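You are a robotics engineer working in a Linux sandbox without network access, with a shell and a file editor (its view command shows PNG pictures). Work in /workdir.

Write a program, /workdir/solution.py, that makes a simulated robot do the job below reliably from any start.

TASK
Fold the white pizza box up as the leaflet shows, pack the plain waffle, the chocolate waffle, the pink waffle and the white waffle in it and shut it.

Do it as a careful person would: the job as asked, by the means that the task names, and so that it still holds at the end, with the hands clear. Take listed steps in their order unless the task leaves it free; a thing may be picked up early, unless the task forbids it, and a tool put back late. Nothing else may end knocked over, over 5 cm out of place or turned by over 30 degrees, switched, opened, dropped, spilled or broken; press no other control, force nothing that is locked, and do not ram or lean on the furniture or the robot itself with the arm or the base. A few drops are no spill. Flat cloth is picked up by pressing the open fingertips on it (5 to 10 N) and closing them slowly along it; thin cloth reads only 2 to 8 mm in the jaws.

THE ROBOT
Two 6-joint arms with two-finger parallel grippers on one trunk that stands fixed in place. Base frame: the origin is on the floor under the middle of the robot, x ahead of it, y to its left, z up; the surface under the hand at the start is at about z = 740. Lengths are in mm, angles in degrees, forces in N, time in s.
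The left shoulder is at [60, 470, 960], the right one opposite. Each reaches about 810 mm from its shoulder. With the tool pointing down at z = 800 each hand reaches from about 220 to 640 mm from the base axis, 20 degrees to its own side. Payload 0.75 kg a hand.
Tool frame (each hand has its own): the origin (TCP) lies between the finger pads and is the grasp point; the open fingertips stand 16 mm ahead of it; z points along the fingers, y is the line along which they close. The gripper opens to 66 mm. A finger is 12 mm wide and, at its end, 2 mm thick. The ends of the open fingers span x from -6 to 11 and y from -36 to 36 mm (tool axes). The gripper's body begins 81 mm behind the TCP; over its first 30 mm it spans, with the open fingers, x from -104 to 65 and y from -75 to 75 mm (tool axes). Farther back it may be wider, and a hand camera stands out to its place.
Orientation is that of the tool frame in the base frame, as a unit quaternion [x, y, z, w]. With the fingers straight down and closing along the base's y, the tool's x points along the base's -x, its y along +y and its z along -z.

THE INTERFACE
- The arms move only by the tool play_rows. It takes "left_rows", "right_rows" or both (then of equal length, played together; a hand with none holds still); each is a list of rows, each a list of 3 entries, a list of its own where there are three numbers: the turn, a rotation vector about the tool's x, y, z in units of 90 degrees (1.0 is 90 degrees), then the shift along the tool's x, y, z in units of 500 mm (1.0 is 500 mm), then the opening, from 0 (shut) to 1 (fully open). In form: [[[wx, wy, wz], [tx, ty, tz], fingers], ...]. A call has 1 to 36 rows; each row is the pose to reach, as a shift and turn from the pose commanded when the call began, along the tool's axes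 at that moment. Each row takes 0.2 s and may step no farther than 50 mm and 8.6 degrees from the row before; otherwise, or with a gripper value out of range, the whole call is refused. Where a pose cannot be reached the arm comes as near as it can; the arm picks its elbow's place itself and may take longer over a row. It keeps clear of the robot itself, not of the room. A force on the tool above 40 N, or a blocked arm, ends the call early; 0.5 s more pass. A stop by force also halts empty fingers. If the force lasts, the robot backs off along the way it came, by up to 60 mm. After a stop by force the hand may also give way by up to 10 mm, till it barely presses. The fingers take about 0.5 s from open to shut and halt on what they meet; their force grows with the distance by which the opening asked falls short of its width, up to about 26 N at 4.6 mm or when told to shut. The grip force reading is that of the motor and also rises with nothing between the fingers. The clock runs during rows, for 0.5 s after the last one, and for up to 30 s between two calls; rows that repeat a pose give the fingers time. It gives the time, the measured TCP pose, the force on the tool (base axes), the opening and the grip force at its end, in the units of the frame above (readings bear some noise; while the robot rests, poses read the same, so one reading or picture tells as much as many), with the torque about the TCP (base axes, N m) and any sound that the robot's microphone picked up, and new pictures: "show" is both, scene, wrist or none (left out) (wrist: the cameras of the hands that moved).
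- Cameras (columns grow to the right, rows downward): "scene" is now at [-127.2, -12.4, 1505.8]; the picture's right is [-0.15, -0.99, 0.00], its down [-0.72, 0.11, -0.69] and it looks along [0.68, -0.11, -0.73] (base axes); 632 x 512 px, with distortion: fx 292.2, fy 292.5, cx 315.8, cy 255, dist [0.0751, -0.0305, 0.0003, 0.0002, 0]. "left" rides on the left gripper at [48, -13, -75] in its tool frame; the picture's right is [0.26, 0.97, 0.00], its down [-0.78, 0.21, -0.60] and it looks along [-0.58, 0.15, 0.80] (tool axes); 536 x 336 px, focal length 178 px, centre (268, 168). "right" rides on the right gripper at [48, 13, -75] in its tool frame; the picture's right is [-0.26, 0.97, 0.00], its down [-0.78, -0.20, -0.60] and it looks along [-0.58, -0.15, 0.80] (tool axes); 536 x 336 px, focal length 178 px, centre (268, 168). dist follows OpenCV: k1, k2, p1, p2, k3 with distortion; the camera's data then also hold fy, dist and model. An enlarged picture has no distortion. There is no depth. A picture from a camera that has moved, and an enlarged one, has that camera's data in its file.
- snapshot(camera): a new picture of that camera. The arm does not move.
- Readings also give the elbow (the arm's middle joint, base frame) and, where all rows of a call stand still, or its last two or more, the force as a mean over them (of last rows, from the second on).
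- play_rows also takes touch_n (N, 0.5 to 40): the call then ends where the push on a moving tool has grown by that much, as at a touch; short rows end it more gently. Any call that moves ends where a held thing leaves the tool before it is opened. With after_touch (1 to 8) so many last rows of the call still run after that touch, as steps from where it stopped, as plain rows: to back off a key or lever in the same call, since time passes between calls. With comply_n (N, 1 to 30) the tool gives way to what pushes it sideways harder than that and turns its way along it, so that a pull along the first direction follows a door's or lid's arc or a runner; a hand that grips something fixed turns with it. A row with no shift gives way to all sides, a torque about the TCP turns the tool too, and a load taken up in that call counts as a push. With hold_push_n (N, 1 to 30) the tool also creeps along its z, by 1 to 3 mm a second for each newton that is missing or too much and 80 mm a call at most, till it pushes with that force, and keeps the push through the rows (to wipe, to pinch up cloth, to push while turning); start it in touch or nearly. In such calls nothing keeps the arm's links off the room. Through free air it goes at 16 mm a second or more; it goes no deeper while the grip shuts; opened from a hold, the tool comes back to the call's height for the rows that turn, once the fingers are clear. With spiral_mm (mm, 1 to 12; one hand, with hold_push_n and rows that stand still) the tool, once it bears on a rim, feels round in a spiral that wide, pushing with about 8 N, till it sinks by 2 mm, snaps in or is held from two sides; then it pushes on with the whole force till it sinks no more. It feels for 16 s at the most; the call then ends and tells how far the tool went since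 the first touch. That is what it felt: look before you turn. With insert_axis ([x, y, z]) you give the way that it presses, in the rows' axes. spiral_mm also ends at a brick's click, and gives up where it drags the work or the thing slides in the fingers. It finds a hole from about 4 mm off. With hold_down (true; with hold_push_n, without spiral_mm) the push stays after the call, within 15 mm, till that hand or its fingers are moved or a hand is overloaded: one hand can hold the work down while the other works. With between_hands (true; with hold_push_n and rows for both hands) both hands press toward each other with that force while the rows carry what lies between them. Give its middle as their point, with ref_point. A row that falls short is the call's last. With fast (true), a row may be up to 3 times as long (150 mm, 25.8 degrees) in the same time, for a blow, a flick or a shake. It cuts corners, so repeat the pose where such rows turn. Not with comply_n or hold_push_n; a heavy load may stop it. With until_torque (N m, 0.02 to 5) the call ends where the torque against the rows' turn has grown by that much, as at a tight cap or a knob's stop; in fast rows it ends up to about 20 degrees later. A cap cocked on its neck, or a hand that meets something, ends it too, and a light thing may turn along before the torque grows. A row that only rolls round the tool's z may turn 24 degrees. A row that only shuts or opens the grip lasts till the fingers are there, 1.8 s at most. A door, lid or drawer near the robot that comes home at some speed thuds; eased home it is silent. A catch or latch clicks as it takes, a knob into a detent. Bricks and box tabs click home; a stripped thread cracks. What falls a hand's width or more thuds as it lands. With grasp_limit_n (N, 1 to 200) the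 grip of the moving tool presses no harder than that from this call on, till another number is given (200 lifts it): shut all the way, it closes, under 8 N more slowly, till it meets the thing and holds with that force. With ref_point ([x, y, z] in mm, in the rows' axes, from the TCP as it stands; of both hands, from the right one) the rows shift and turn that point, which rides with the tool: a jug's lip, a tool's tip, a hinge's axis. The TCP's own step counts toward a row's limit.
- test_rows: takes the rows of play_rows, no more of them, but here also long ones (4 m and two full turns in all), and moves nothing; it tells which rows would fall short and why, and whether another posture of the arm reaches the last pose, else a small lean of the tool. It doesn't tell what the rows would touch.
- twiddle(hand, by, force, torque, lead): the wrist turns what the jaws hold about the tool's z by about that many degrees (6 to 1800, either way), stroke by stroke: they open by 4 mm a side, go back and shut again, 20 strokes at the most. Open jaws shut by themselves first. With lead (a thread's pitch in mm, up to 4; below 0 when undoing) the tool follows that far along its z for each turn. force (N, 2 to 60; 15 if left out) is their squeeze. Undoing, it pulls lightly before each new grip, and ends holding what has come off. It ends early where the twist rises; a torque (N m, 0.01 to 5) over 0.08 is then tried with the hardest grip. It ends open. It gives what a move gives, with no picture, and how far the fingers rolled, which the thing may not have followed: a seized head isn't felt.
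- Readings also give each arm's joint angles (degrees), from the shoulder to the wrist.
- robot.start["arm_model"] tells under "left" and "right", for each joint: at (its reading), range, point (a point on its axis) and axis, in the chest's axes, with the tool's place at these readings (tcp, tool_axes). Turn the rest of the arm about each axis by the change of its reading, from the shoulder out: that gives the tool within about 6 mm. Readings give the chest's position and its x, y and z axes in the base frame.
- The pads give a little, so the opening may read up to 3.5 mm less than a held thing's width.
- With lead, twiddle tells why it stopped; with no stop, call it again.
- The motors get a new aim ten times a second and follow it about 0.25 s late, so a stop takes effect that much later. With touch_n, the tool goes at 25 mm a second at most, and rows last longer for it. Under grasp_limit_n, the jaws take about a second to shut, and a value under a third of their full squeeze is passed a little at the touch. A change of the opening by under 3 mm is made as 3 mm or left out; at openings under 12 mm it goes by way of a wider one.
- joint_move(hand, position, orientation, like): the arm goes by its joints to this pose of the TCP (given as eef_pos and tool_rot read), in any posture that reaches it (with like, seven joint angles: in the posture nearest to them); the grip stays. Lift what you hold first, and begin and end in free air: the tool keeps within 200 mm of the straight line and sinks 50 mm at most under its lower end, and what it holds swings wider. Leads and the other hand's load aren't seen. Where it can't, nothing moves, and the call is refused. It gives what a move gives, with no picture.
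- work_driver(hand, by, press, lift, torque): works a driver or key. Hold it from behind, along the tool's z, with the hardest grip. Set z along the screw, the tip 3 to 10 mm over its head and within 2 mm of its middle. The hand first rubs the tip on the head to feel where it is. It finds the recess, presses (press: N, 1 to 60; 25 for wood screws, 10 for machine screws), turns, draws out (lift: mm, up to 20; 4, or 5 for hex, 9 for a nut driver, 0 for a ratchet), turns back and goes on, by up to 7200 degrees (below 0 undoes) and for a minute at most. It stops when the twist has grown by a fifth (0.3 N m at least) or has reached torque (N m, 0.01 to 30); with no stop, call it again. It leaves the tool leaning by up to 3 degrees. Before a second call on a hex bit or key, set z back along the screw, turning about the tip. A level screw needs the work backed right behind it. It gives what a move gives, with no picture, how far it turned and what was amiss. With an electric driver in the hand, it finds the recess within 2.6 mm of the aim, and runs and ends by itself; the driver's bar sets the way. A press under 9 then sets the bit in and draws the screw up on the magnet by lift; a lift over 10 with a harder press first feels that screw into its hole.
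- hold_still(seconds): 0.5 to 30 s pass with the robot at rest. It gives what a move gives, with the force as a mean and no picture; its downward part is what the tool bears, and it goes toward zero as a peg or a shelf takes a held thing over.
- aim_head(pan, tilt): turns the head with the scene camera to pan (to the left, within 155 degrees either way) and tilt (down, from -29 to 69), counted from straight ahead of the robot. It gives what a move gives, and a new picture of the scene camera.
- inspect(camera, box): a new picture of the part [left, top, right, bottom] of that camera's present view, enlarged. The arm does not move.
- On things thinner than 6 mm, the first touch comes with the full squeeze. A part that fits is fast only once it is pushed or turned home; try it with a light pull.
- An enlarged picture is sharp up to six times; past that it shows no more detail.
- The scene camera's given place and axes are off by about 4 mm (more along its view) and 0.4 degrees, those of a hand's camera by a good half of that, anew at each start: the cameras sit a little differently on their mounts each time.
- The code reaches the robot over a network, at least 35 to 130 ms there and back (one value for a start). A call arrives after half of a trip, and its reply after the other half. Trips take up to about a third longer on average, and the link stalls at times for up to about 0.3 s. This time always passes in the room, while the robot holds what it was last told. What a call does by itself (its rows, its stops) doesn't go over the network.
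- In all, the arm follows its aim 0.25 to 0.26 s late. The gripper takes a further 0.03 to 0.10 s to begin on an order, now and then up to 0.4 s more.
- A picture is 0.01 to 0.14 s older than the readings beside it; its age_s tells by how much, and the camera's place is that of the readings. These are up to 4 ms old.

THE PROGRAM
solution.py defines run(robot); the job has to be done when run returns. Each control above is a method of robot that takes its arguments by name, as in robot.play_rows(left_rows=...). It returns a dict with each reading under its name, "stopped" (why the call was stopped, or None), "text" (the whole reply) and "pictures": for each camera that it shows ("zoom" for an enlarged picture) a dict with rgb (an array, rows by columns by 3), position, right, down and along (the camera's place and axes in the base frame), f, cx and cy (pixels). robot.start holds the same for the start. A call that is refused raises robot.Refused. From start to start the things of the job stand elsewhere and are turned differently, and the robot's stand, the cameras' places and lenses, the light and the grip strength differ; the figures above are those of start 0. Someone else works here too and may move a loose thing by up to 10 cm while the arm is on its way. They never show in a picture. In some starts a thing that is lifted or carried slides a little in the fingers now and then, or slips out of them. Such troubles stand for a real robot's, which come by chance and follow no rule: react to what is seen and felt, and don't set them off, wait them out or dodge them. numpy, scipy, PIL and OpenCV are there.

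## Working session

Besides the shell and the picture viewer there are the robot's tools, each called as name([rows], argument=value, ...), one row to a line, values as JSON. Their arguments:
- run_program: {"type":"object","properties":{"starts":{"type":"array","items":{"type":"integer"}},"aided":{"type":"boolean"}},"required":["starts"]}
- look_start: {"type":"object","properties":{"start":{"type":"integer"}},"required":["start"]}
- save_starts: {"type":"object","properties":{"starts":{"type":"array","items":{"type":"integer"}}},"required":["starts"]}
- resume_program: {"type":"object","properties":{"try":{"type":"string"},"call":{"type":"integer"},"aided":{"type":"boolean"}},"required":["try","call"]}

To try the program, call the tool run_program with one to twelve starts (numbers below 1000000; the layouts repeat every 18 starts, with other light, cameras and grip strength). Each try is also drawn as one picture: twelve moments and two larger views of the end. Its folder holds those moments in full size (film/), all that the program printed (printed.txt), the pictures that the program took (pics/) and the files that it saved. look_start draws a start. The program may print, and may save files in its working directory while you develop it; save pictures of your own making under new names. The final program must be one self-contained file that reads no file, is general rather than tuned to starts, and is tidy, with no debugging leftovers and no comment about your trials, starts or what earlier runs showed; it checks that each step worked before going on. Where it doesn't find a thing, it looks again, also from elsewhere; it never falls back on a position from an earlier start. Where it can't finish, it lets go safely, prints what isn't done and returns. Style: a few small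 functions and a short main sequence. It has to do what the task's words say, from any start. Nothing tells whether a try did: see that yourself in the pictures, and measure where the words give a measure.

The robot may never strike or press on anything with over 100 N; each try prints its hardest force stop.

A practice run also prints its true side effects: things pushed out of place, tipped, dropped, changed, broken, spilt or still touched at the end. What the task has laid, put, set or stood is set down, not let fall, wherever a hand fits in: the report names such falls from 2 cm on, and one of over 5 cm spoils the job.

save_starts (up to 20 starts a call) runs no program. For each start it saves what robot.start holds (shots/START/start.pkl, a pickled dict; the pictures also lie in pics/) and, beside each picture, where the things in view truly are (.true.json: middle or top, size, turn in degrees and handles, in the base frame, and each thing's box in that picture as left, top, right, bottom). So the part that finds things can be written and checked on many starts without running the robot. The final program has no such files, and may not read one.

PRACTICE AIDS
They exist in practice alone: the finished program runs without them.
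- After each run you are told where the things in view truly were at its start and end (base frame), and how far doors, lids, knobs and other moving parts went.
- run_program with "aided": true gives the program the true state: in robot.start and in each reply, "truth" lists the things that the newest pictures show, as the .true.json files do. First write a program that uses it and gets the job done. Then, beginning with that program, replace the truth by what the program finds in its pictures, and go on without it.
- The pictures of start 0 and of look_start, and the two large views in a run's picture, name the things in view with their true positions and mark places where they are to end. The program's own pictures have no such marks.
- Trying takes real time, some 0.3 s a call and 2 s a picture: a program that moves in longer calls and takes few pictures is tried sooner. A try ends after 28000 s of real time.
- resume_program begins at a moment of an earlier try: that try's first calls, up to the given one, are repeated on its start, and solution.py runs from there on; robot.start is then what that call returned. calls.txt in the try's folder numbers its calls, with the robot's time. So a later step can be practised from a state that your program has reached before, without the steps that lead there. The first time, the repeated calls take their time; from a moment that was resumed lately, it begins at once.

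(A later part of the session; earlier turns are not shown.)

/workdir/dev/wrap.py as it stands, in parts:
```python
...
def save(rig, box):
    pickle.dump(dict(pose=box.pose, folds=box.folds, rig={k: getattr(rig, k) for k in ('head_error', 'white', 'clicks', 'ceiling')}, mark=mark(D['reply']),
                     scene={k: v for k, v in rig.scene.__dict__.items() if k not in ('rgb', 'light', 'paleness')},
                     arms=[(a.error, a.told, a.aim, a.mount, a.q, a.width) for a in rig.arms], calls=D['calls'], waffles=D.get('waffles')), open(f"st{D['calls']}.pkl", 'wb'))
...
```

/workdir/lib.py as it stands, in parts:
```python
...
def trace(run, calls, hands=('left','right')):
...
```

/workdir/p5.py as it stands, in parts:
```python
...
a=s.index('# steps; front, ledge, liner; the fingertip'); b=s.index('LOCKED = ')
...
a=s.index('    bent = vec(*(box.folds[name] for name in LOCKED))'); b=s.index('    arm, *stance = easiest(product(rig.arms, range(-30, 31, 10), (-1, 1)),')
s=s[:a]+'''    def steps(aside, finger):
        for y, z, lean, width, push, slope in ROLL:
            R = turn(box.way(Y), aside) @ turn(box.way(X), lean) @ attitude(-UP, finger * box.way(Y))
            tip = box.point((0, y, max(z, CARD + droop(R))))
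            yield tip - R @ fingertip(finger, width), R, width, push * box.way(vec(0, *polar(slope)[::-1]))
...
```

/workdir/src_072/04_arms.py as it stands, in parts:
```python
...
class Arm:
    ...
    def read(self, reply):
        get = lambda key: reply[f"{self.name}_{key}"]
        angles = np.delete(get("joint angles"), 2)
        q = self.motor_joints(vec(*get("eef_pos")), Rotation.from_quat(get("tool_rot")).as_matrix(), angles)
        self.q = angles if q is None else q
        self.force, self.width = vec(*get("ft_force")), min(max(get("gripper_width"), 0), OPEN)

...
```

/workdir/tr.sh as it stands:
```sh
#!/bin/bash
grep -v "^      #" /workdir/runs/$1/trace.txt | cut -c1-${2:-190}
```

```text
truly, at the start (base frame, mm): white pizza box middle [395.0, 137.0, 741.0], turned 174.0 degrees; plain waffle middle [327.0, -293.0, 760.0], turned -86.0 degrees; white pizza box inside top [394.0, 135.0, 743.0], turned 174.0 degrees; chocolate waffle middle [411.0, -292.0, 760.0], turned -93.0 degrees; pink waffle middle [495.0, -290.0, 760.0], turned -87.0 degrees; white waffle middle [579.0, -289.0, 760.0], turned -91.0 degrees; white pizza box back wall middle [384.0, 33.0, 741.0], turned to -0.0 degrees (shut 90.0, open 0.0); power valve middle [400.0, -403.0, 792.0], turned -90.0 degrees; power valve middle [465.0, -403.0, 792.0], turned -90.0 degrees; white pizza box right back ear middle [254.0, 46.0, 741.0], turned to 0.0 degrees (shut 90.0, open 0.0); white pizza box right side middle [264.0, 150.0, 741.0], turned to 0.0 degrees (shut 90.0, open 0.0); power valve middle [530.0, -403.0, 792.0], turned -90.0 degrees; rectifier valve middle [465.0, -468.0, 792.0], turned -90.0 degrees; white pizza box lid middle [375.0, -65.0, 741.0], turned to 0.0 degrees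 (shut 90.0, open 0.0); white pizza box right lid wing middle [254.0, -57.0, 741.0], turned to 0.0 degrees (shut 90.0, open 0.0); small valve middle [400.0, -468.0, 778.0], turned -90.0 degrees
truly, at the end (base frame, mm): white pizza box middle [365.0, -67.0, 741.0], turned -1.0 degrees; plain waffle middle [413.0, -28.0, 753.0], turned -1.0 degrees; white pizza box inside top [365.0, -65.0, 743.0], turned -1.0 degrees; chocolate waffle middle [322.0, -27.0, 753.0], turned 179.0 degrees; pink waffle middle [408.0, -92.0, 753.0], turned 179.0 degrees; white waffle middle [317.0, -93.0, 753.0], turned 179.0 degrees; small valve middle [310.0, -395.0, 778.0], turned -90.0 degrees; small valve middle [310.0, -445.0, 778.0], turned -90.0 degrees; power valve middle [400.0, -403.0, 792.0], turned -90.0 degrees; small valve middle [310.0, -495.0, 778.0], turned -90.0 degrees; ball castor middle [332.0, 418.0, 753.0], turned -90.0 degrees; wheel unit middle [332.0, 486.0, 769.0], turned -90.0 degrees; small valve block middle [310.0, -445.0, 748.0], turned -90.0 degrees; small valve middle [400.0, -468.0, 778.0], turned -90.0 degrees; power valve middle [465.0, -403.0, 792.0], turned -90.0 degrees; rectifier valve middle [465.0, -468.0, 792.0], turned -90.0 degrees
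truly, parts that move: white pizza box back wall turns from 90 (shut) to 0 (open) degrees: -0 at the start, -0.5 to 90.5 on the way, 87.5 at the end; white pizza box right back ear turns from 90 (shut) to 0 (open) degrees: 0 at the start, -39.3 to 159.5 on the way, 89.4 at the end; white pizza box right side turns from 90 (shut) to 0 (open) degrees: 0 at the start, 0 to 149.4 on the way, 89.9 at the end; white pizza box lid turns from 90 (shut) to 0 (open) degrees: 0 at the start, -1.1 to 92.8 on the way, 92.8 at the end; white pizza box right lid wing turns from 90 (shut) to 0 (open) degrees: 0 at the start, 0 to 172 on the way, 99.1 at the end; white pizza box lid flap turns from 90 (shut) to 0 (open) degrees: 0 at the start, 0 to 125.1 on the way, 86.9 at the end; white pizza box left lid wing turns from 90 (shut) to 0 (open) degrees: 0 at the start, 0 to 172 on the way, 98.9 at the end; white pizza box left back ear turns from 90 (shut) to 0 (open) degrees: 0 at the start, -28.6 to 157.6 on the way, 89.5 at the end
END t=1415 calls=732 retries=['get left side off x2', 'get right side off x2', 'fold right front ear x2', 'get right wing off x2', 'get left wing off x2', 'pack all waffles x4']

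start 80: the program ran to its end; ended at 1356 s after 695 calls; force stops 1, the hardest at 40 N; side effects: none; picture: runs/072_start80/film.png
truly, at the start (base frame, mm): white pizza box middle [436.0, 107.0, 741.0], turned 166.0 degrees; plain waffle middle [321.0, -315.0, 760.0], turned -84.0 degrees; white pizza box inside top [436.0, 106.0, 743.0], turned 166.0 degrees; chocolate waffle middle [405.0, -310.0, 760.0], turned -91.0 degrees; pink waffle middle [489.0, -306.0, 760.0], turned -85.0 degrees; white waffle middle [573.0, -301.0, 760.0], turned -89.0 degrees; power valve middle [480.0, -453.0, 792.0], turned -90.0 degrees; waffle board middle [447.0, -308.0, 745.0], turned -87.0 degrees; power valve middle [415.0, -453.0, 792.0], turned -90.0 degrees; power valve middle [350.0, -453.0, 792.0], turned -90.0 degrees; power valve middle [480.0, -518.0, 792.0], turned -90.0 degrees; rectifier valve middle [415.0, -518.0, 792.0], turned -90.0 degrees; valve block middle [415.0, -485.0, 748.0], turned -90.0 degrees; white pizza box lid flap middle [362.0, -181.0, 741.0], turned to 0.0 degrees (shut 90.0, open 0.0); small valve middle [350.0, -518.0, 778.0], turned -90.0 degrees; white pizza box left lid wing middle [502.0, -123.0, 741.0], turned to 0.0 degrees (shut 90.0, open 0.0)
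truly, at the end (base frame, mm): white pizza box middle [363.0, -60.0, 741.0], turned -1.0 degrees; plain waffle middle [408.0, -21.0, 753.0], turned 0.0 degrees; white pizza box inside top [363.0, -58.0, 743.0], turned -1.0 degrees; chocolate waffle middle [318.0, -22.0, 753.0], turned -180.0 degrees; pink waffle middle [407.0, -85.0, 753.0], turned -180.0 degrees; white waffle middle [319.0, -85.0, 753.0], turned 179.0 degrees; power valve middle [350.0, -453.0, 792.0], turned -90.0 degrees; small valve middle [260.0, -445.0, 778.0], turned -90.0 degrees; wheel unit middle [282.0, 436.0, 769.0], turned -90.0 degrees; power valve middle [415.0, -453.0, 792.0], turned -90.0 degrees; small valve middle [260.0, -495.0, 778.0], turned -90.0 degrees; ball castor middle [282.0, 368.0, 753.0], turned -90.0 degrees; wheel unit middle [282.0, 506.0, 769.0], turned -90.0 degrees; small valve middle [350.0, -518.0, 778.0], turned -90.0 degrees; rectifier valve middle [415.0, -518.0, 792.0], turned -90.0 degrees; side brush middle [396.0, 389.0, 747.0], turned -90.0 degrees
truly, parts that move: white pizza box lid flap turns from 90 (shut) to 0 (open) degrees: 0 at the start, 0 to 129.2 on the way, 86.3 at the end; white pizza box left lid wing turns from 90 (shut) to 0 (open) degrees: 0 at the start, 0 to 172 on the way, 99.2 at the end; white pizza box lid turns from 90 (shut) to 0 (open) degrees: 0 at the start, -0.8 to 93.4 on the way, 93.4 at the end; white pizza box back wall turns from 90 (shut) to 0 (open) degrees: -0 at the start, -0.8 to 90.5 on the way, 87.6 at the end; white pizza box right lid wing turns from 90 (shut) to 0 (open) degrees: 0 at the start, 0 to 172 on the way, 99.4 at the end; white pizza box right back ear turns from 90 (shut) to 0 (open) degrees: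 0 at the start, -32.7 to 158.7 on the way, 89.4 at the end; white pizza box right side turns from 90 (shut) to 0 (open) degrees: 0 at the start, 0 to 147.8 on the way, 89.8 at the end; white pizza box left back ear turns from 90 (shut) to 0 (open) degrees: 0 at the start, -28.1 to 156.3 on the way, 89.4 at the end
END t=1352 calls=695 retries=['get right side off x2', 'get left side off x2', 'get liner off table x2', 'get right wing off x2', 'pack all waffles x4']

start 82: the program ran to its end; ended at 1314 s after 668 calls; force stops 1, the hardest at 40 N; side effects: none; picture: runs/072_start82/film.png
truly, at the start (base frame, mm): white pizza box middle [383.0, 179.0, 741.0], turned 175.0 degrees; plain waffle middle [435.0, -284.0, 760.0], turned -82.0 degrees; white pizza box inside top [383.0, 177.0, 743.0], turned 175.0 degrees; chocolate waffle middle [519.0, -277.0, 760.0], turned -89.0 degrees; pink waffle middle [602.0, -269.0, 760.0], turned -83.0 degrees; white waffle middle [686.0, -261.0, 760.0], turned -87.0 degrees; white pizza box back wall middle [375.0, 75.0, 741.0], turned to -0.0 degrees (shut 90.0, open 0.0); power valve middle [400.0, -403.0, 792.0], turned -90.0 degrees; white pizza box right back ear middle [244.0, 87.0, 741.0], turned to 0.0 degrees (shut 90.0, open 0.0); white pizza box lid flap middle [359.0, -118.0, 741.0], turned to 0.0 degrees (shut 90.0, open 0.0); power valve middle [465.0, -403.0, 792.0], turned -90.0 degrees; white pizza box right side middle [252.0, 190.0, 741.0], turned to 0.0 degrees (shut 90.0, open 0.0); white pizza box lid middle [367.0, -24.0, 741.0], turned to 0.0 degrees (shut 90.0, open 0.0); small valve middle [310.0, -395.0, 778.0], turned -90.0 degrees; white pizza box right lid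 wing middle [246.0, -17.0, 741.0], turned to 0.0 degrees (shut 90.0, open 0.0); waffle board middle [560.0, -273.0, 745.0], turned -85.0 degrees
truly, at the end (base frame, mm): white pizza box middle [360.0, -65.0, 741.0], turned -1.0 degrees; plain waffle middle [406.0, -26.0, 753.0], turned 0.0 degrees; white pizza box inside top [360.0, -63.0, 743.0], turned -1.0 degrees; chocolate waffle middle [318.0, -18.0, 753.0], turned 178.0 degrees; pink waffle middle [404.0, -92.0, 753.0], turned 179.0 degrees; white waffle middle [313.0, -93.0, 753.0], turned 180.0 degrees; small valve middle [310.0, -395.0, 778.0], turned -90.0 degrees; small valve middle [310.0, -445.0, 778.0], turned -90.0 degrees; power valve middle [400.0, -403.0, 792.0], turned -90.0 degrees; small valve middle [310.0, -495.0, 778.0], turned -90.0 degrees; ball castor middle [332.0, 418.0, 753.0], turned -90.0 degrees; wheel unit middle [332.0, 486.0, 769.0], turned -90.0 degrees; small valve block middle [310.0, -445.0, 748.0], turned -90.0 degrees; small valve middle [400.0, -468.0, 778.0], turned -90.0 degrees; power valve middle [465.0, -403.0, 792.0], turned -90.0 degrees; rectifier valve middle [465.0, -468.0, 792.0], turned -90.0 degrees
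truly, parts that move: white pizza box back wall turns from 90 (shut) to 0 (open) degrees: -0 at the start, -0.3 to 90.5 on the way, 87.9 at the end; white pizza box right back ear turns from 90 (shut) to 0 (open) degrees: 0 at the start, -52.1 to 158.9 on the way, 89.5 at the end; white pizza box lid flap turns from 90 (shut) to 0 (open) degrees: 0 at the start, 0 to 123.5 on the way, 87.6 at the end; white pizza box right side turns from 90 (shut) to 0 (open) degrees: 0 at the start, 0 to 152.7 on the way, 89.8 at the end; white pizza box lid turns from 90 (shut) to 0 (open) degrees: 0 at the start, -0.9 to 92.2 on the way, 92.2 at the end; white pizza box right lid wing turns from 90 (shut) to 0 (open) degrees: 0 at the start, 0 to 172 on the way, 99.9 at the end; white pizza box right front ear turns from 90 (shut) to 0 (open) degrees: -0 at the start, -52.1 to 159.3 on the way, 89.6 at the end; white pizza box inner wall turns from 90 (shut) to 0 (open) degrees: -0 at the start, -0.2 to 108.8 on the way, 94.9 at the end
END t=1311 calls=668 retries=['get left side off x2', 'get right side off x2', 'get left wing off x2', 'pack all waffles x4']

start 84: the program ran to its end; ended at 1415 s after 730 calls; force stops 1, the hardest at 40 N; side effects: none; picture: runs/072_start84/film.png
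truly, at the start (base frame, mm): white pizza box middle [431.0, 150.0, 741.0], turned 150.0 degrees; plain waffle middle [631.0, -280.0, 760.0], turned 90.0 degrees; white pizza box inside top [430.0, 148.0, 743.0], turned 150.0 degrees; chocolate waffle middle [547.0, -275.0, 760.0], turned 83.0 degrees; pink waffle middle [463.0, -270.0, 760.0], turned 89.0 degrees; white waffle middle [379.0, -265.0, 760.0], turned 85.0 degrees; white pizza box back wall middle [379.0, 59.0, 741.0], turned to -0.0 degrees (shut 90.0, open 0.0); white pizza box lid middle [330.0, -27.0, 741.0], turned to -0.0 degrees (shut 90.0, open 0.0); power valve middle [465.0, -403.0, 792.0], turned -90.0 degrees; power valve middle [400.0, -403.0, 792.0], turned -90.0 degrees; white pizza box right back ear middle [265.0, 125.0, 741.0], turned to 0.0 degrees (shut 90.0, open 0.0); waffle board middle [505.0, -273.0, 745.0], turned 87.0 degrees; white pizza box right lid wing middle [223.0, 30.0, 741.0], turned to 0.0 degrees (shut 90.0, open 0.0); power valve middle [530.0, -403.0, 792.0], turned -90.0 degrees; white pizza box left back ear middle [494.0, -5.0, 741.0], turned to 0.0 degrees (shut 90.0, open 0.0); white pizza box left lid wing middle [434.0, -90.0, 741.0], turned to 0.0 degrees (shut 90.0, open 0.0)
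truly, at the end (base frame, mm): white pizza box middle [361.0, -70.0, 741.0], turned -1.0 degrees; plain waffle middle [407.0, -33.0, 753.0], turned -1.0 degrees; white pizza box inside top [361.0, -68.0, 743.0], turned -1.0 degrees; chocolate waffle middle [319.0, -31.0, 753.0], turned -1.0 degrees; pink waffle middle [405.0, -97.0, 753.0], turned -1.0 degrees; white waffle middle [318.0, -97.0, 753.0], turned -1.0 degrees; small valve middle [310.0, -395.0, 778.0], turned -90.0 degrees; small valve middle [310.0, -445.0, 778.0], turned -90.0 degrees; power valve middle [400.0, -403.0, 792.0], turned -90.0 degrees; small valve middle [310.0, -495.0, 778.0], turned -90.0 degrees; ball castor middle [332.0, 418.0, 753.0], turned -90.0 degrees; wheel unit middle [332.0, 486.0, 769.0], turned -90.0 degrees; small valve block middle [310.0, -445.0, 748.0], turned -90.0 degrees; small valve middle [400.0, -468.0, 778.0], turned -90.0 degrees; power valve middle [465.0, -403.0, 792.0], turned -90.0 degrees; rectifier valve middle [465.0, -468.0, 792.0], turned -90.0 degrees
truly, parts that move: white pizza box back wall turns from 90 (shut) to 0 (open) degrees: -0 at the start, -0.6 to 90.5 on the way, 87.5 at the end; white pizza box lid turns from 90 (shut) to 0 (open) degrees: -0 at the start, -1.3 to 92.9 on the way, 92.9 at the end; white pizza box right back ear turns from 90 (shut) to 0 (open) degrees: 0 at the start, -45.7 to 161.5 on the way, 89.5 at the end; white pizza box right lid wing turns from 90 (shut) to 0 (open) degrees: 0 at the start, 0 to 172 on the way, 99.4 at the end; white pizza box left back ear turns from 90 (shut) to 0 (open) degrees: 0 at the start, -45.3 to 153.9 on the way, 89.4 at the end; white pizza box left lid wing turns from 90 (shut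) to 0 (open) degrees: 0 at the start, 0 to 172 on the way, 98.3 at the end; white pizza box right front ear turns from 90 (shut) to 0 (open) degrees: -0 at the start, -45.7 to 158.5 on the way, 89.6 at the end; white pizza box lid flap turns from 90 (shut) to 0 (open) degrees: 0 at the start, 0 to 125.6 on the way, 86.8 at the end
END t=1412 calls=730 retries=['get right side off x2', 'get left side off x2', 'get liner off table x2', 'lock front wall x2', 'move box x2', 'pack all waffles x4']

start 85: the program ran to its end; ended at 1391 s after 708 calls; force stops 1, the hardest at 40 N; side effects: none; picture: runs/072_start85/film.png
truly, at the start (base frame, mm): white pizza box middle [462.0, 124.0, 741.0], turned 141.0 degrees; plain waffle middle [616.0, -270.0, 760.0], turned 96.0 degrees; white pizza box inside top [461.0, 123.0, 743.0], turned 141.0 degrees; chocolate waffle middle [532.0, -274.0, 760.0], turned 89.0 degrees; pink waffle middle [448.0, -279.0, 760.0], turned 95.0 degrees; white waffle middle [364.0, -283.0, 760.0], turned 91.0 degrees; power valve middle [450.0, -403.0, 792.0], turned -90.0 degrees; small valve middle [360.0, -395.0, 778.0], turned -90.0 degrees; small valve middle [360.0, -445.0, 778.0], turned -90.0 degrees; power valve middle [515.0, -403.0, 792.0], turned -90.0 degrees; small valve middle [450.0, -468.0, 778.0], turned -90.0 degrees; small valve middle [360.0, -495.0, 778.0], turned -90.0 degrees; small valve block middle [360.0, -445.0, 748.0], turned -90.0 degrees; rectifier valve middle [515.0, -468.0, 792.0], turned -90.0 degrees; waffle board middle [490.0, -277.0, 745.0], turned 93.0 degrees; power valve middle [580.0, -403.0, 792.0], turned -90.0 degrees
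truly, at the end (base frame, mm): white pizza box middle [364.0, -69.0, 741.0], turned -2.0 degrees; plain waffle middle [408.0, -30.0, 753.0], turned -2.0 degrees; white pizza box inside top [364.0, -67.0, 743.0], turned -2.0 degrees; chocolate waffle middle [320.0, -29.0, 753.0], turned -2.0 degrees; pink waffle middle [408.0, -96.0, 753.0], turned -1.0 degrees; white waffle middle [320.0, -94.0, 753.0], turned -2.0 degrees; small valve middle [360.0, -395.0, 778.0], turned -90.0 degrees; small valve middle [360.0, -445.0, 778.0], turned -90.0 degrees; small valve middle [360.0, -495.0, 778.0], turned -90.0 degrees; power valve middle [450.0, -403.0, 792.0], turned -90.0 degrees; small valve block middle [360.0, -445.0, 748.0], turned -90.0 degrees; ball castor middle [382.0, 418.0, 753.0], turned -90.0 degrees; wheel unit middle [382.0, 486.0, 769.0], turned -90.0 degrees; small valve middle [450.0, -468.0, 778.0], turned -90.0 degrees; wheel unit middle [382.0, 556.0, 769.0], turned -90.0 degrees; power valve middle [515.0, -403.0, 792.0], turned -90.0 degrees
truly, parts that move: white pizza box lid turns from 90 (shut) to 0 (open) degrees: -0 at the start, -1 to 93.9 on the way, 93.9 at the end; white pizza box back wall turns from 90 (shut) to 0 (open) degrees: -0 at the start, -0.6 to 90.5 on the way, 87.6 at the end; white pizza box right lid wing turns from 90 (shut) to 0 (open) degrees: 0 at the start, 0 to 172 on the way, 99 at the end; white pizza box right back ear turns from 90 (shut) to 0 (open) degrees: 0 at the start, -32.9 to 159.3 on the way, 89.4 at the end; white pizza box lid flap turns from 90 (shut) to 0 (open) degrees: 0 at the start, 0 to 127.2 on the way, 85.8 at the end; white pizza box left lid wing turns from 90 (shut) to 0 (open) degrees: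 0 at the start, 0 to 172 on the way, 99.3 at the end; white pizza box left back ear turns from 90 (shut) to 0 (open) degrees: 0 at the start, -30.2 to 156.5 on the way, 89.4 at the end; white pizza box right side turns from 90 (shut) to 0 (open) degrees: 0 at the start, 0 to 147.9 on the way, 89.7 at the end
END t=1389 calls=708 retries=['get right side off x2', 'get left side off x2', 'get left wing off x2', 'get flap off table x2', 'pack all waffles x4']

start 81: the program ran to its end; ended at 1469 s after 726 calls; force stops 0; side effects: none; picture: runs/072_start81/film.png
truly, at the start (base frame, mm): white pizza box middle [465.0, 90.0, 741.0], turned -179.0 degrees; plain waffle middle [400.0, -301.0, 760.0], turned -83.0 degrees; white pizza box inside top [465.0, 88.0, 743.0], turned -179.0 degrees; chocolate waffle middle [484.0, -296.0, 760.0], turned -90.0 degrees; pink waffle middle [568.0, -290.0, 760.0], turned -84.0 degrees; white waffle middle [651.0, -284.0, 760.0], turned -88.0 degrees; power valve middle [400.0, -403.0, 792.0], turned -90.0 degrees; small valve middle [310.0, -395.0, 778.0], turned -90.0 degrees; small valve middle [310.0, -445.0, 778.0], turned -90.0 degrees; power valve middle [465.0, -403.0, 792.0], turned -90.0 degrees; small valve middle [400.0, -468.0, 778.0], turned -90.0 degrees; white pizza box right side middle [333.0, 88.0, 741.0], turned to 0.0 degrees (shut 90.0, open 0.0); small valve block middle [310.0, -445.0, 748.0], turned -90.0 degrees; small valve middle [310.0, -495.0, 778.0], turned -90.0 degrees; rectifier valve middle [465.0, -468.0, 792.0], turned -90.0 degrees; white pizza box right back ear middle [334.0, -15.0, 741.0], turned to 0.0 degrees (shut 90.0, open 0.0)
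truly, at the end (base frame, mm): white pizza box middle [370.0, -69.0, 741.0], turned 0.0 degrees; plain waffle middle [415.0, -28.0, 753.0], turned 0.0 degrees; white pizza box inside top [370.0, -67.0, 743.0], turned 0.0 degrees; chocolate waffle middle [326.0, -28.0, 753.0], turned -180.0 degrees; pink waffle middle [413.0, -94.0, 753.0], turned 180.0 degrees; white waffle middle [325.0, -94.0, 753.0], turned -180.0 degrees; small valve middle [310.0, -395.0, 778.0], turned -90.0 degrees; small valve middle [310.0, -445.0, 778.0], turned -90.0 degrees; power valve middle [400.0, -403.0, 792.0], turned -90.0 degrees; small valve middle [310.0, -495.0, 778.0], turned -90.0 degrees; ball castor middle [332.0, 418.0, 753.0], turned -90.0 degrees; small valve middle [400.0, -468.0, 778.0], turned -90.0 degrees; small valve block middle [310.0, -445.0, 748.0], turned -90.0 degrees; wheel unit middle [332.0, 486.0, 769.0], turned -90.0 degrees; power valve middle [465.0, -403.0, 792.0], turned -90.0 degrees; rectifier valve middle [465.0, -468.0, 792.0], turned -90.0 degrees
truly, parts that move: white pizza box right side turns from 90 (shut) to 0 (open) degrees: 0 at the start, 0 to 146.8 on the way, 89.5 at the end; white pizza box right back ear turns from 90 (shut) to 0 (open) degrees: 0 at the start, -28 to 157.5 on the way, 89.4 at the end; white pizza box back wall turns from 90 (shut) to 0 (open) degrees: -0 at the start, -0.4 to 90.5 on the way, 87.6 at the end; white pizza box right lid wing turns from 90 (shut) to 0 (open) degrees: 0 at the start, 0 to 172 on the way, 99.6 at the end; white pizza box lid turns from 90 (shut) to 0 (open) degrees: 0 at the start, -0.9 to 93 on the way, 93 at the end; white pizza box lid flap turns from 90 (shut) to 0 (open) degrees: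 0 at the start, 0 to 123.4 on the way, 86.7 at the end; white pizza box left back ear turns from 90 (shut) to 0 (open) degrees: 0 at the start, -23.9 to 157.3 on the way, 89.4 at the end; white pizza box right front ear turns from 90 (shut) to 0 (open) degrees: -0 at the start, -28.1 to 154.1 on the way, 89.6 at the end
END t=1466 calls=726 retries=['get right side off x2', 'get left side off x4', 'get left wing off x2', 'get flap off table x2', 'pack all waffles x4']
```

```bash
cd /workdir; for r in $(ls runs | grep ^072); do echo "== $r"; grep -E "STOP|TROUBLE|REFUSED|TEXT" runs/$r/trace.txt | grep -v "heard: click" | grep -v "held thing left" | cut -c1-200; echo "slips: $(grep -c 'STOP.*held thing left' runs/$r/trace.txt)"; done; ls runs/072_start86 runs/072_start86/film | head -60 | tr '\n' ' '
```

```text
== 072_start69
slips: 1
== 072_start71
slips: 0
== 072_start73
  TROUBLE Trouble the card has jammed @ act>sweep>carry
slips: 2
== 072_start76
  TROUBLE Trouble the card has jammed @ act>sweep>carry
slips: 3
== 072_start79
  TROUBLE Trouble there is no way for the hand to get there @ tow>easiest>feasible>feasible
  TROUBLE Trouble there is no way for the hand to get there @ tow>easiest>feasible>feasible
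slips: 1
== 072_start80
   STOP #116 ['pinch_up', 'act'] stopped in row 10 (left hand): the force on the tool passed its limit at 40 N (the readings are from after the
  TROUBLE Trouble stopped in row 10 (left hand): the force on the tool passed its limit at 40 N (the readings are from after the stop); th @ act>pinch_up>move>play>check
slips: 1
== 072_start81
slips: 0
== 072_start82
   STOP #68 ['pinch_up', 'act'] stopped in row 10 (left hand): the force on the tool passed its limit at 40 N (the readings are from after the
  TROUBLE Trouble stopped in row 10 (left hand): the force on the tool passed its limit at 40 N (the readings are from after the stop); th @ act>pinch_up>move>play>check
slips: 0
== 072_start83
slips: 0
== 072_start84
   STOP #351 ['regain', 'roll_over'] stopped in row 2 (right hand): the force on the tool passed its limit at 40 N (the readings are from after the
  TROUBLE Trouble stopped in row 2 (right hand): the force on the tool passed its limit at 40 N (the readings are from after the stop); th @ act>roll_over>regain>play>check
slips: 3
== 072_start85
   STOP #68 ['pinch_up', 'act'] stopped in row 11 (left hand): the force on the tool passed its limit at 40 N (the readings are from after the
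  TROUBLE Trouble stopped in row 11 (left hand): the force on the tool passed its limit at 40 N (the readings are from after the stop); th @ act>pinch_up>move>play>check
slips: 0
== 072_start86
  TROUBLE Trouble the card has jammed @ act>sweep>carry
   STOP #355 ['carry', 'roll_over'] stopped in row 3 (left hand): the force on the tool passed its limit at 40 N (the readings are from after the 
  TROUBLE Trouble stopped in row 3 (left hand): the force on the tool passed its limit at 40 N (the readings are from after the stop); the @ act>roll_over>carry>play>check
slips: 1
runs/072_start86: calls.txt film film.png num.pkl pics printed.txt solution.py st120.pkl st133.pkl st157.pkl st183.pkl st219.pkl st245.pkl st282.pkl st308.pkl st366.pkl st412.pkl st425.pkl st449.pkl st46.pkl st462.pkl st475.pkl st494.pkl st530.pkl st566.pkl st589.pkl st59.pkl st600.pkl st611.pkl st624.pkl st637.pkl st656.pkl st675.pkl st694.pkl st705.pkl st716.pkl st72.pkl st727.pkl st738.pkl st757.pkl st96.pkl trace.txt  runs/072_start86/film: 00_0s.png 01_47s.png 02_92s.png 03_146s.png 04_241s.png 05_390s.png 06_539s.png 07_741s.png 08_919s.png 09_1138s.png 10_1334s.png 11_1574s.png 
```

View /workdir/runs/072_start86/film.png

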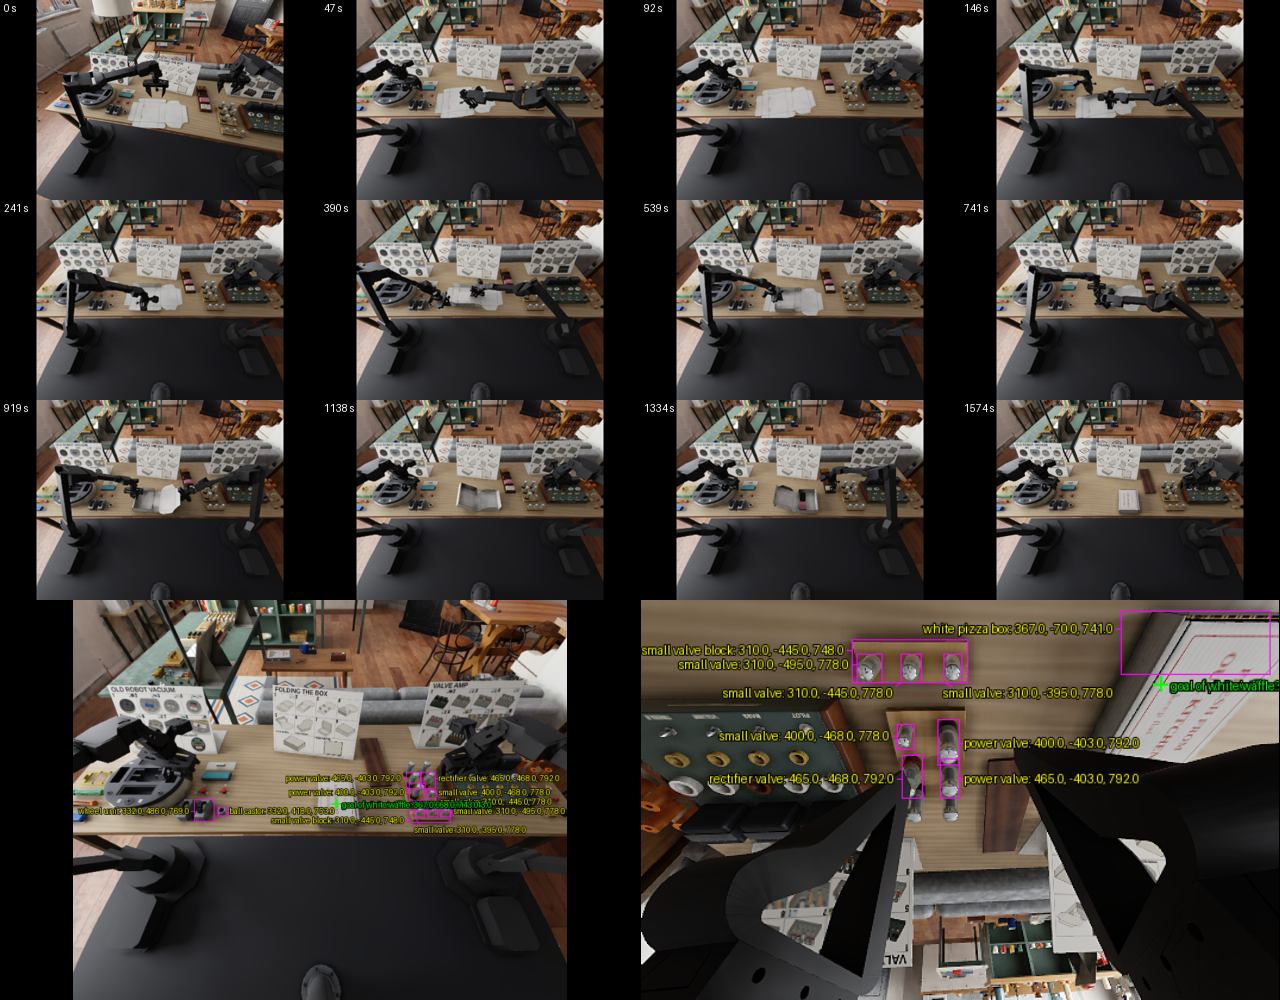

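```bash
cd /workdir; cat > ends.py <<'EOF'
import sys, glob
from PIL import Image, ImageDraw
runs=sorted(glob.glob(f'runs/{sys.argv[1]}_start*'), key=lambda r:int(r.split('start')[1])); W,H=420,380
sheet=Image.new('RGB',(4*W,((len(runs)+3)//4)*H))
for k,r in enumerate(runs):
    f=sorted(glob.glob(r+'/pics/*_zoom.png'), key=lambda f:int(f.split('/')[-1].split('_')[0]))[-1]
    im=Image.open(f).convert('RGB'); im.thumbnail((W,H)); ImageDraw.Draw(im).text((4,4),r[5:],fill=(255,255,0)); sheet.paste(im,(k%4*W,k//4*H))
sheet.save('pics/ends.png')
EOF
python3 ends.py 072; ./tr.sh 072_start86 170 | sed -n '/WAFFLES/,$p' | tail -32 | grep -v LOOK | cut -c1-150; ./tr.sh 072_start79 170 | grep -B6 -A4 "no way" | cut -c1-170
```

```text
  WAFFLES [array([ 754., -270.,   96.]), array([412., -22.,   0.]), array([322., -24.,   0.]), array([408., -88.,   0.])]
STAGE 1_4 call 705 t=1382 pack all the waffles
  WAFFLES [array([ 730., -276.,   96.]), array([412., -22.,   0.]), array([322., -24.,   0.]), array([408., -88.,   0.])]
STAGE 1_5 call 716 t=1408 pack all the waffles
  WAFFLES [array([ 700., -284.,   96.]), array([412., -22.,   0.]), array([322., -24.,   0.]), array([408., -88.,   0.])]
STAGE 1_6 call 727 t=1435 pack all the waffles
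  WAFFLES [array([ 686., -290.,   96.]), array([412., -22.,   0.]), array([322., -24.,   0.]), array([408., -88.,   0.])]
STAGE 1_7 call 738 t=1460 pack all the waffles
    sight (array([-5., -1., -1.]), np.float64(771.0))
    sight (array([-3.,  3.,  1.]), np.float64(827.5))
  WAFFLES [array([324., -90.,   0.]), array([412., -22.,   0.]), array([322., -22.,   0.]), array([408., -88.,   0.])]
STAGE 1_0 call 757 t=1499 shut the lid
    cost easiest tuck_lid 0 [0, -1]
    cost easiest from_behind 0 [0, -90]
   STOP #780 ['carry', 'tuck_lid'] stopped in row 3 (right hand): the held thing left the tool; the commanded pose is now the measured one
END t=1570 calls=795 retries=['get left side off x2', 'get right side off x2', 'fold right front ear x2', 'lock front wall x2', 'get left wing off x2'
STAGE 1_1 call 120 t=229 get the right side off the table
    cost pinch_up act 23 ['left', -55, -10, 1]
  LOOK #133 0.95 [331.   23.4 362.7] rs=21 rfe=3 ls=86 lfe=-13 lbe=-12 | off [-0.  -3.6  0.7] 
STAGE 1_0 call 133 t=258 fold the right side
STAGE 2_0 call 133 t=258 move the box
    cost easiest tow 374 ['right', 'left side', -30, 0, 1]
  TROUBLE Trouble there is no way for the hand to get there @ tow>easiest>feasible>feasible
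  LOOK #134 0.95 [330.9  23.5 362.7] rs=21 rfe=2 ls=86 lfe=-13 lbe=-12 | off [-0.1 -3.5  0.7] 
STAGE 2_1 call 134 t=258 move the box
    cost easiest tow 377 ['right', 'left side', -30, 0, 1]
  TROUBLE Trouble there is no way for the hand to get there @ tow>easiest>feasible>feasible
  LOOK #135 0.95 [330.9  23.5 362.7] rs=21 rfe=2 ls=86 lfe=-13 lbe=-12 | off [-0.1 -3.5  0.7] 
    cost sweep act 20 ['left', '.', '.']
  LOOK #159 0.93 [329.7  22.3 362.9] rs=87 rfe=-13 rbe=-13 ls=86 lfe=-13 lbe=-12 | off [ 0.7 -3.7 -0.1] 
STAGE 1_0 call 159 t=316 fold the right front ear
```

View /workdir/pics/ends.png

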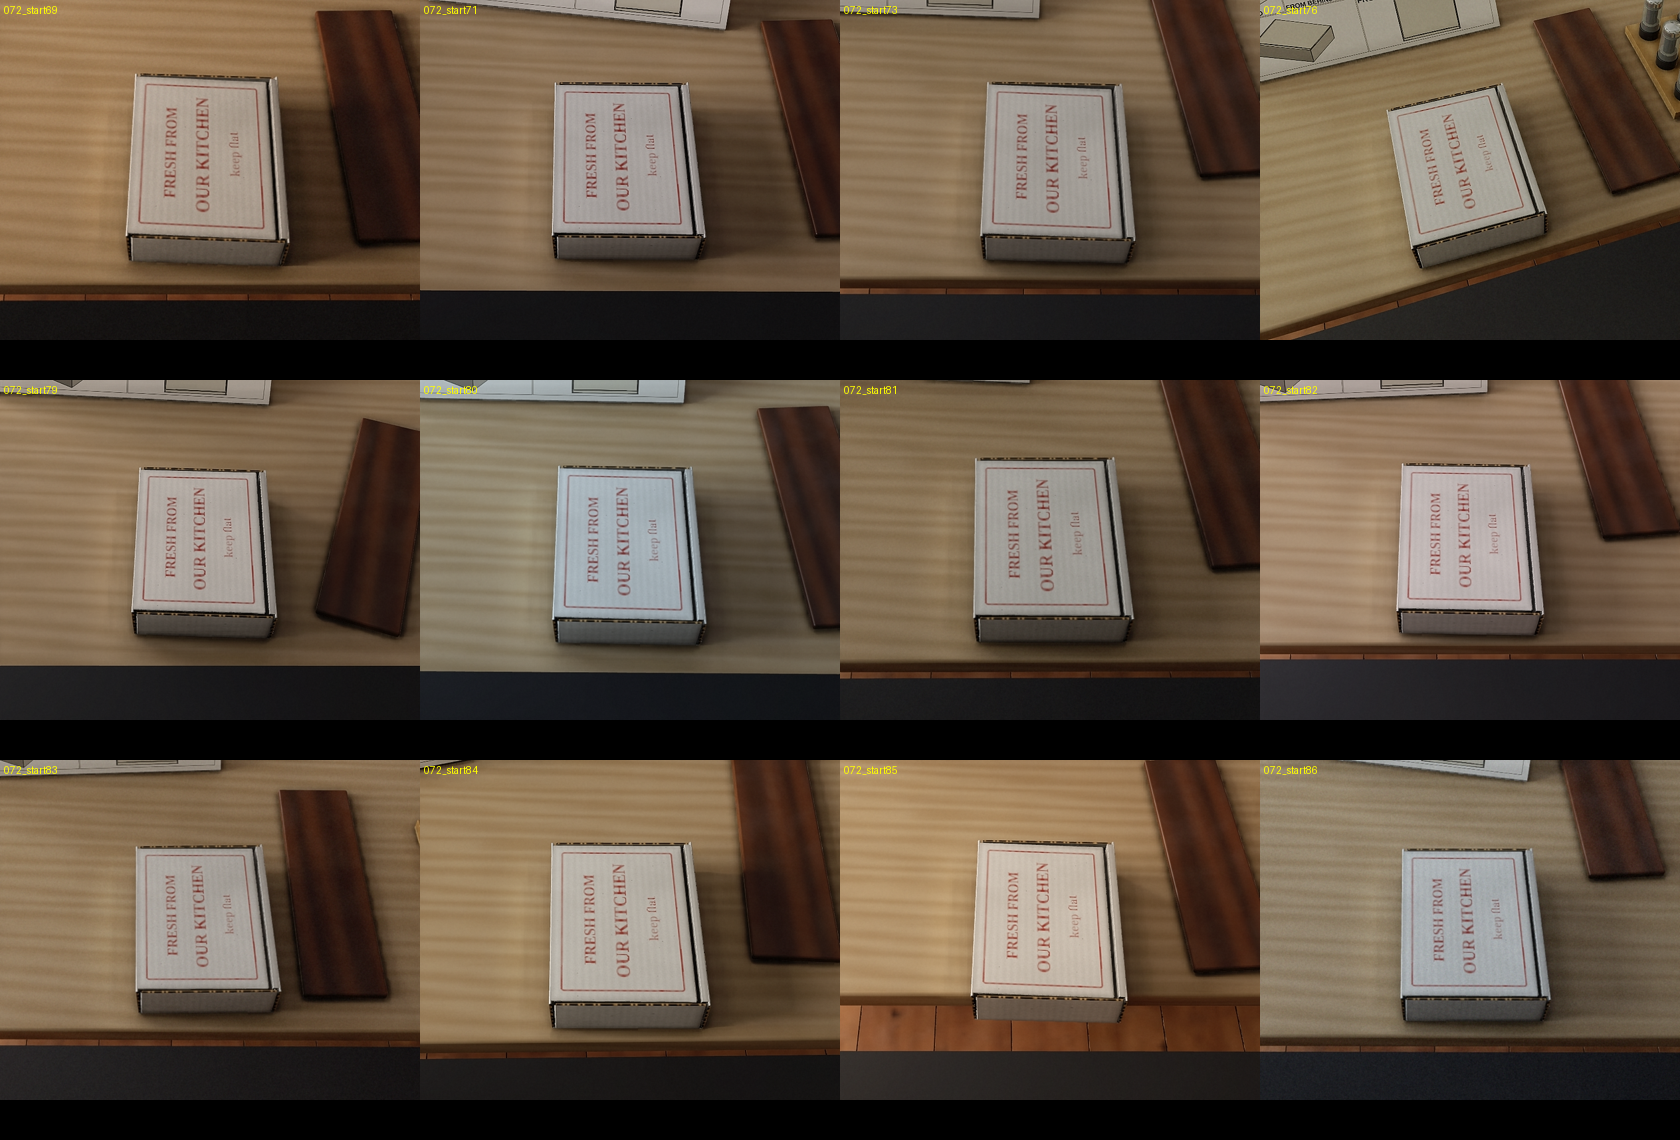

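```bash
cd /workdir; cat > ev.py <<'EOF'
import re,glob,sys,numpy as np
for r in sorted(glob.glob('runs/0[5-9][0-9]_start*/trace.txt')):
    if r[5:8] < sys.argv[1]: continue
    L=open(r).read().split('\n'); W=[np.array([[float(x) for x in a.split(',')] for a in re.findall(r'array\(\[(.*?)\]\)',l)]) for l in L if 'WAFFLES' in l]
    out=[]
    if len(W)>1 and W[0].shape==W[1].shape:
        d=np.abs(W[0]-W[1])[:,:2].max()
        if d>6: out.append(f'waffle moved {d:.0f}')
    S=[l for l in L if l.startswith('    sight')]
    big=[l.strip()[6:40] for l in S if 'None' in l or np.abs([float(x) for x in re.search(r'\[(.*?)\]',l)[1].split(',')]).max()>5]
    if big: out.append(big)
    T=[l.strip()[:80] for l in L if 'TROUBLE' in l and 'pack_one' in l]
    if T: out.append(T)
    first=[]
    for l in L:
        if l.startswith('STAGE'): break
        m=re.match(r'  LOOK #(\d+) (wide )?(\S+) \[(.*?)\]',l)
        if m: first.append(list(map(float,m[4].split())))
    if len(first)>1 and np.ptp(first,axis=0).max()>2: out.append(('box moved in set-up',first))
    wide=[l.split()[1] for l in L if 'LOOK' in l and 'wide' in l]
    if wide: out.append(('wide',wide[:4]))
    if out: print(r[5:-10], *out)
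EOF
python3 ev.py 057 | cut -c1-220
```

```text
057_start1 waffle moved 8 ['None']
057_start3 ['(array([-6.,  1.,  2.]), np.float6'] ['TROUBLE Trouble the waffle is not between the fingers @ next_one>pack_one']
057_start4 ('wide', ['#646'])
057_start7 waffle moved 8
059_start20 ['(array([-6., -3.,  1.]), np.float6']
059_start24 ('wide', ['#411'])
059_start26 ('wide', ['#731'])
059_start28 ['(array([-6., -1.,  2.]), np.float6']
059_start30 ['None', 'None']
059_start31 ['(array([-7.,  0.,  0.]), np.float6']
059_start32 ['TROUBLE Trouble there is no way for the hand to get there @ next_one>pack_one>pl', 'TROUBLE Trouble there is no way for the hand to get there @ next_one>pack_one>pl', 'TROUBLE Trouble there is no way for th
064_start33 ('wide', ['#372', '#375', '#378', '#463'])
068_start36 ('wide', ['#728'])
068_start37 ['(array([-6.,  2.,  0.]), np.float6'] ('wide', ['#827'])
068_start39 ('wide', ['#480', '#801'])
068_start40 ('wide', ['#545', '#548', '#551', '#579'])
068_start47 ['(array([-8.,  2.,  0.]), np.float6'] ('wide', ['#623', '#626', '#629'])
068_start48 ['(array([-6.,  2., -2.]), np.float6', '(array([-6.,  2.,  0.]), np.float6']
068_start49 ['(array([-6.,  2.,  0.]), np.float6']
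068_start51 ['(array([-7., -1., -2.]), np.float6', '(array([-6.,  2., -1.]), np.float6']
070_start52 ['None']
070_start53 ('wide', ['#555', '#558', '#561', '#590'])
070_start55 ('wide', ['#468', '#471', '#474'])
070_start58 ('wide', ['#511', '#831', '#834', '#837'])
070_start62 ('wide', ['#738', '#741', '#744'])
070_start64 ['(array([-7., -2.,  1.]), np.float6', '(array([-8., -3.,  2.]), np.float6']
071_start55 waffle moved 252 ['(array([-10.,   4.,   2.]), np.flo']
072_start76 ('wide', ['#727', '#730'])
072_start82 ['(array([-6., -1.,  2.]), np.float6', 'None']
072_start83 ['(array([-6., -1.,  0.]), np.float6']
072_start84 ['(array([-7.,  5., -2.]), np.float6']
```

```bash
cd /workdir; ./tr.sh 068_start47 200 | grep -B5 -A3 "#623" | cut -c1-60,130-220; ./tr.sh 072_start76 200 | tail -9 | cut -c1-110; ./tr.sh 072_start82 200 | grep -B3 -A3 "None" | cut -c1-140;  ./tr.sh 072_start84 200 | grep -B3 -A3 "sight (array(.-7.,  5" | cut -c1-140; ./tr.sh 057_start3 200 | grep -B4 -A5 "not between" | cut -c1-140
```

```text
  LOOK #609 0.65 [340.6 113.3 269.3] floor=6 front=83 ledge=fe=80 lbe=110 lw=108 | off [-7.4 -1.7  0.3] 
STAGE 1_0 call 609 t=1172 move the box
    cost easiest tow -5 ['left', 'front', 0, 0, -1]
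  LOOK #620 0.55 [347.1  68.5 355.7] front=84 ledge=80 linerbe=94 lw=109 | off [-0.9  3.5 -0.3] flap=29 lw=9 lid=10
  LOOK #621 0.54 [347.   68.4 355.7] front=84 ledge=80 linerbe=94 lw=110 | off [-1.   3.4 -0.3] flap=29 lw=10 lid=11
  LOOK #623 wide 0.61 [347.3  68.6 355.9] front=83 ledge=80 2 lbe=95 lw=106 | off [-0.7  3.6 -0.1] flap=28 lw=7 lid=9
  LOOK #624 0.56 [347.   68.4 355.7] front=84 ledge=80 linere=94 lw=108 | off [-1.   3.4 -0.3] flap=30 lw=9 lid=7
  LOOK #626 wide 0.58 [347.   70.5 355.7] front=82 ledge=80 =76 lbe=98 lw=111 | off [-1.   5.5 -0.3] flap=29 lw=12 lid=18
  LOOK #627 0.56 [346.7  70.2 355.6] front=82 ledge=80 linerbe=97 lw=116 | off [-1.3  5.2 -0.4] flap=30 lw=16 lid=19
   STOP #712 ['carry', 'tuck_lid'] stopped in row 3 (right hand): the held thing left the tool; the commanded 
   STOP #713 ['regain', 'carry'] stopped in row 1 (right hand): the held thing left the tool; the commanded po
  LOOK #724 0.58 [366.8 -71.7 359. ] front=90 ledge=80 liner=100 back=88 lid=92 flap=94 rs=89 rfe=88 rbe=81 rw
  LOOK #725 0.59 [366.7 -71.7 359. ] front=90 ledge=80 liner=100 back=88 lid=92 flap=93 rs=89 rfe=88 rbe=81 rw
  LOOK #727 wide 0.68 [367.9 -70.7 359.2] front=90 ledge=80 liner=100 back=90 lid=40 flap=49 rs=89 rfe=88 rbe=
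  LOOK #728 0.52 [367.3 -70.4 359.6] front=90 ledge=80 liner=100 back=90 lid=40 flap=46 rs=89 rfe=88 rbe=83 rw
  LOOK #730 wide 0.66 [367.4 -71.6 359.1] front=90 ledge=80 liner=100 back=88 lid=40 flap=56 rs=89 rfe=88 rbe=
  LOOK #731 0.68 [367.7 -72.1 359. ] front=90 ledge=80 liner=100 back=88 lid=92 flap=88 rs=89 rfe=88 rbe=81 rw
END t=1415 calls=732 retries=['get left side off x2', 'get right side off x2', 'fold right front ear x2', 'get
  WAFFLES [array([412., -20.,   0.]), array([324., -20.,   0.]), array([410., -84.,   0.]), array([ 696., -260.,   92.])]
STAGE 1_3 call 613 t=1213 pack all the waffles
    sight (array([-6., -1.,  2.]), np.float64(771.0))
    sight None
  LOOK #629 0.75 [369.5 -56.8 359.3] front=90 ledge=80 liner=100 back=28 flap=60 rs=89 rfe=88 rbe=85 rw=104 ls=89 lfe=88 lbe=85 lw=95 | off 
  WAFFLES [array([412., -18.,   0.]), array([326., -10.,   0.]), array([410., -84.,   0.]), array([320., -84.,   0.])]
STAGE 1_0 call 630 t=1247 shut the lid
  LOOK #622 0.79 [368.4 -62.9 359.8] front=90 ledge=80 liner=100 back=26 flap=60 rs=89 rfe=88 rbe=88 rw=103 ls=89 lfe=88 lbe=85 lw=97 | off 
  WAFFLES [array([ 640., -284.,   92.]), array([ 554., -280.,   84.]), array([ 470., -274.,   88.]), array([ 384., -270.,   84.])]
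STAGE 1_0 call 623 t=1223 pack all the waffles
    sight (array([-7.,  5., -2.]), np.float64(771.0))
    sight (array([-1.,  2.,  0.]), np.float64(827.5))
  LOOK #639 0.80 [368.4 -62.9 359.8] front=90 ledge=80 liner=100 back=26 flap=60 rs=89 rfe=88 rbe=86 rw=103 ls=89 lfe=88 lbe=85 lw=97 | off 
  WAFFLES [array([410., -26.,   0.]), array([ 554., -278.,   84.]), array([ 470., -274.,   88.]), array([ 384., -270.,   84.])]
  WAFFLES [array([412., -26.,   0.]), array([ 520., -270.,   84.]), array([ 436., -264.,   88.]), array([ 350., -258.,   84.])]
STAGE 1_1 call 538 t=1081 pack all the waffles
    cost easiest plan_packing 0 ['.', 0]
    sight (array([-3.,  1., -2.]), np.float64(771.0))
  TROUBLE Trouble the waffle is not between the fingers @ next_one>pack_one
  LOOK #552 0.76 [370.6 -62.3 360.5] front=90 ledge=80 liner=119 back=29 flap=82 rs=90 rfe=80 rbe=86 rw=103 ls=88 lfe=82 lbe=88 lw=97 | off 
  WAFFLES [array([412., -26.,   0.]), array([ 522., -270.,   84.]), array([ 436., -264.,   88.]), array([ 350., -258.,   84.])]
STAGE 1_2 call 553 t=1106 pack all the waffles
    cost easiest plan_packing 0 ['.', 0]
    sight (array([-4.,  1., -2.]), np.float64(771.0))
```

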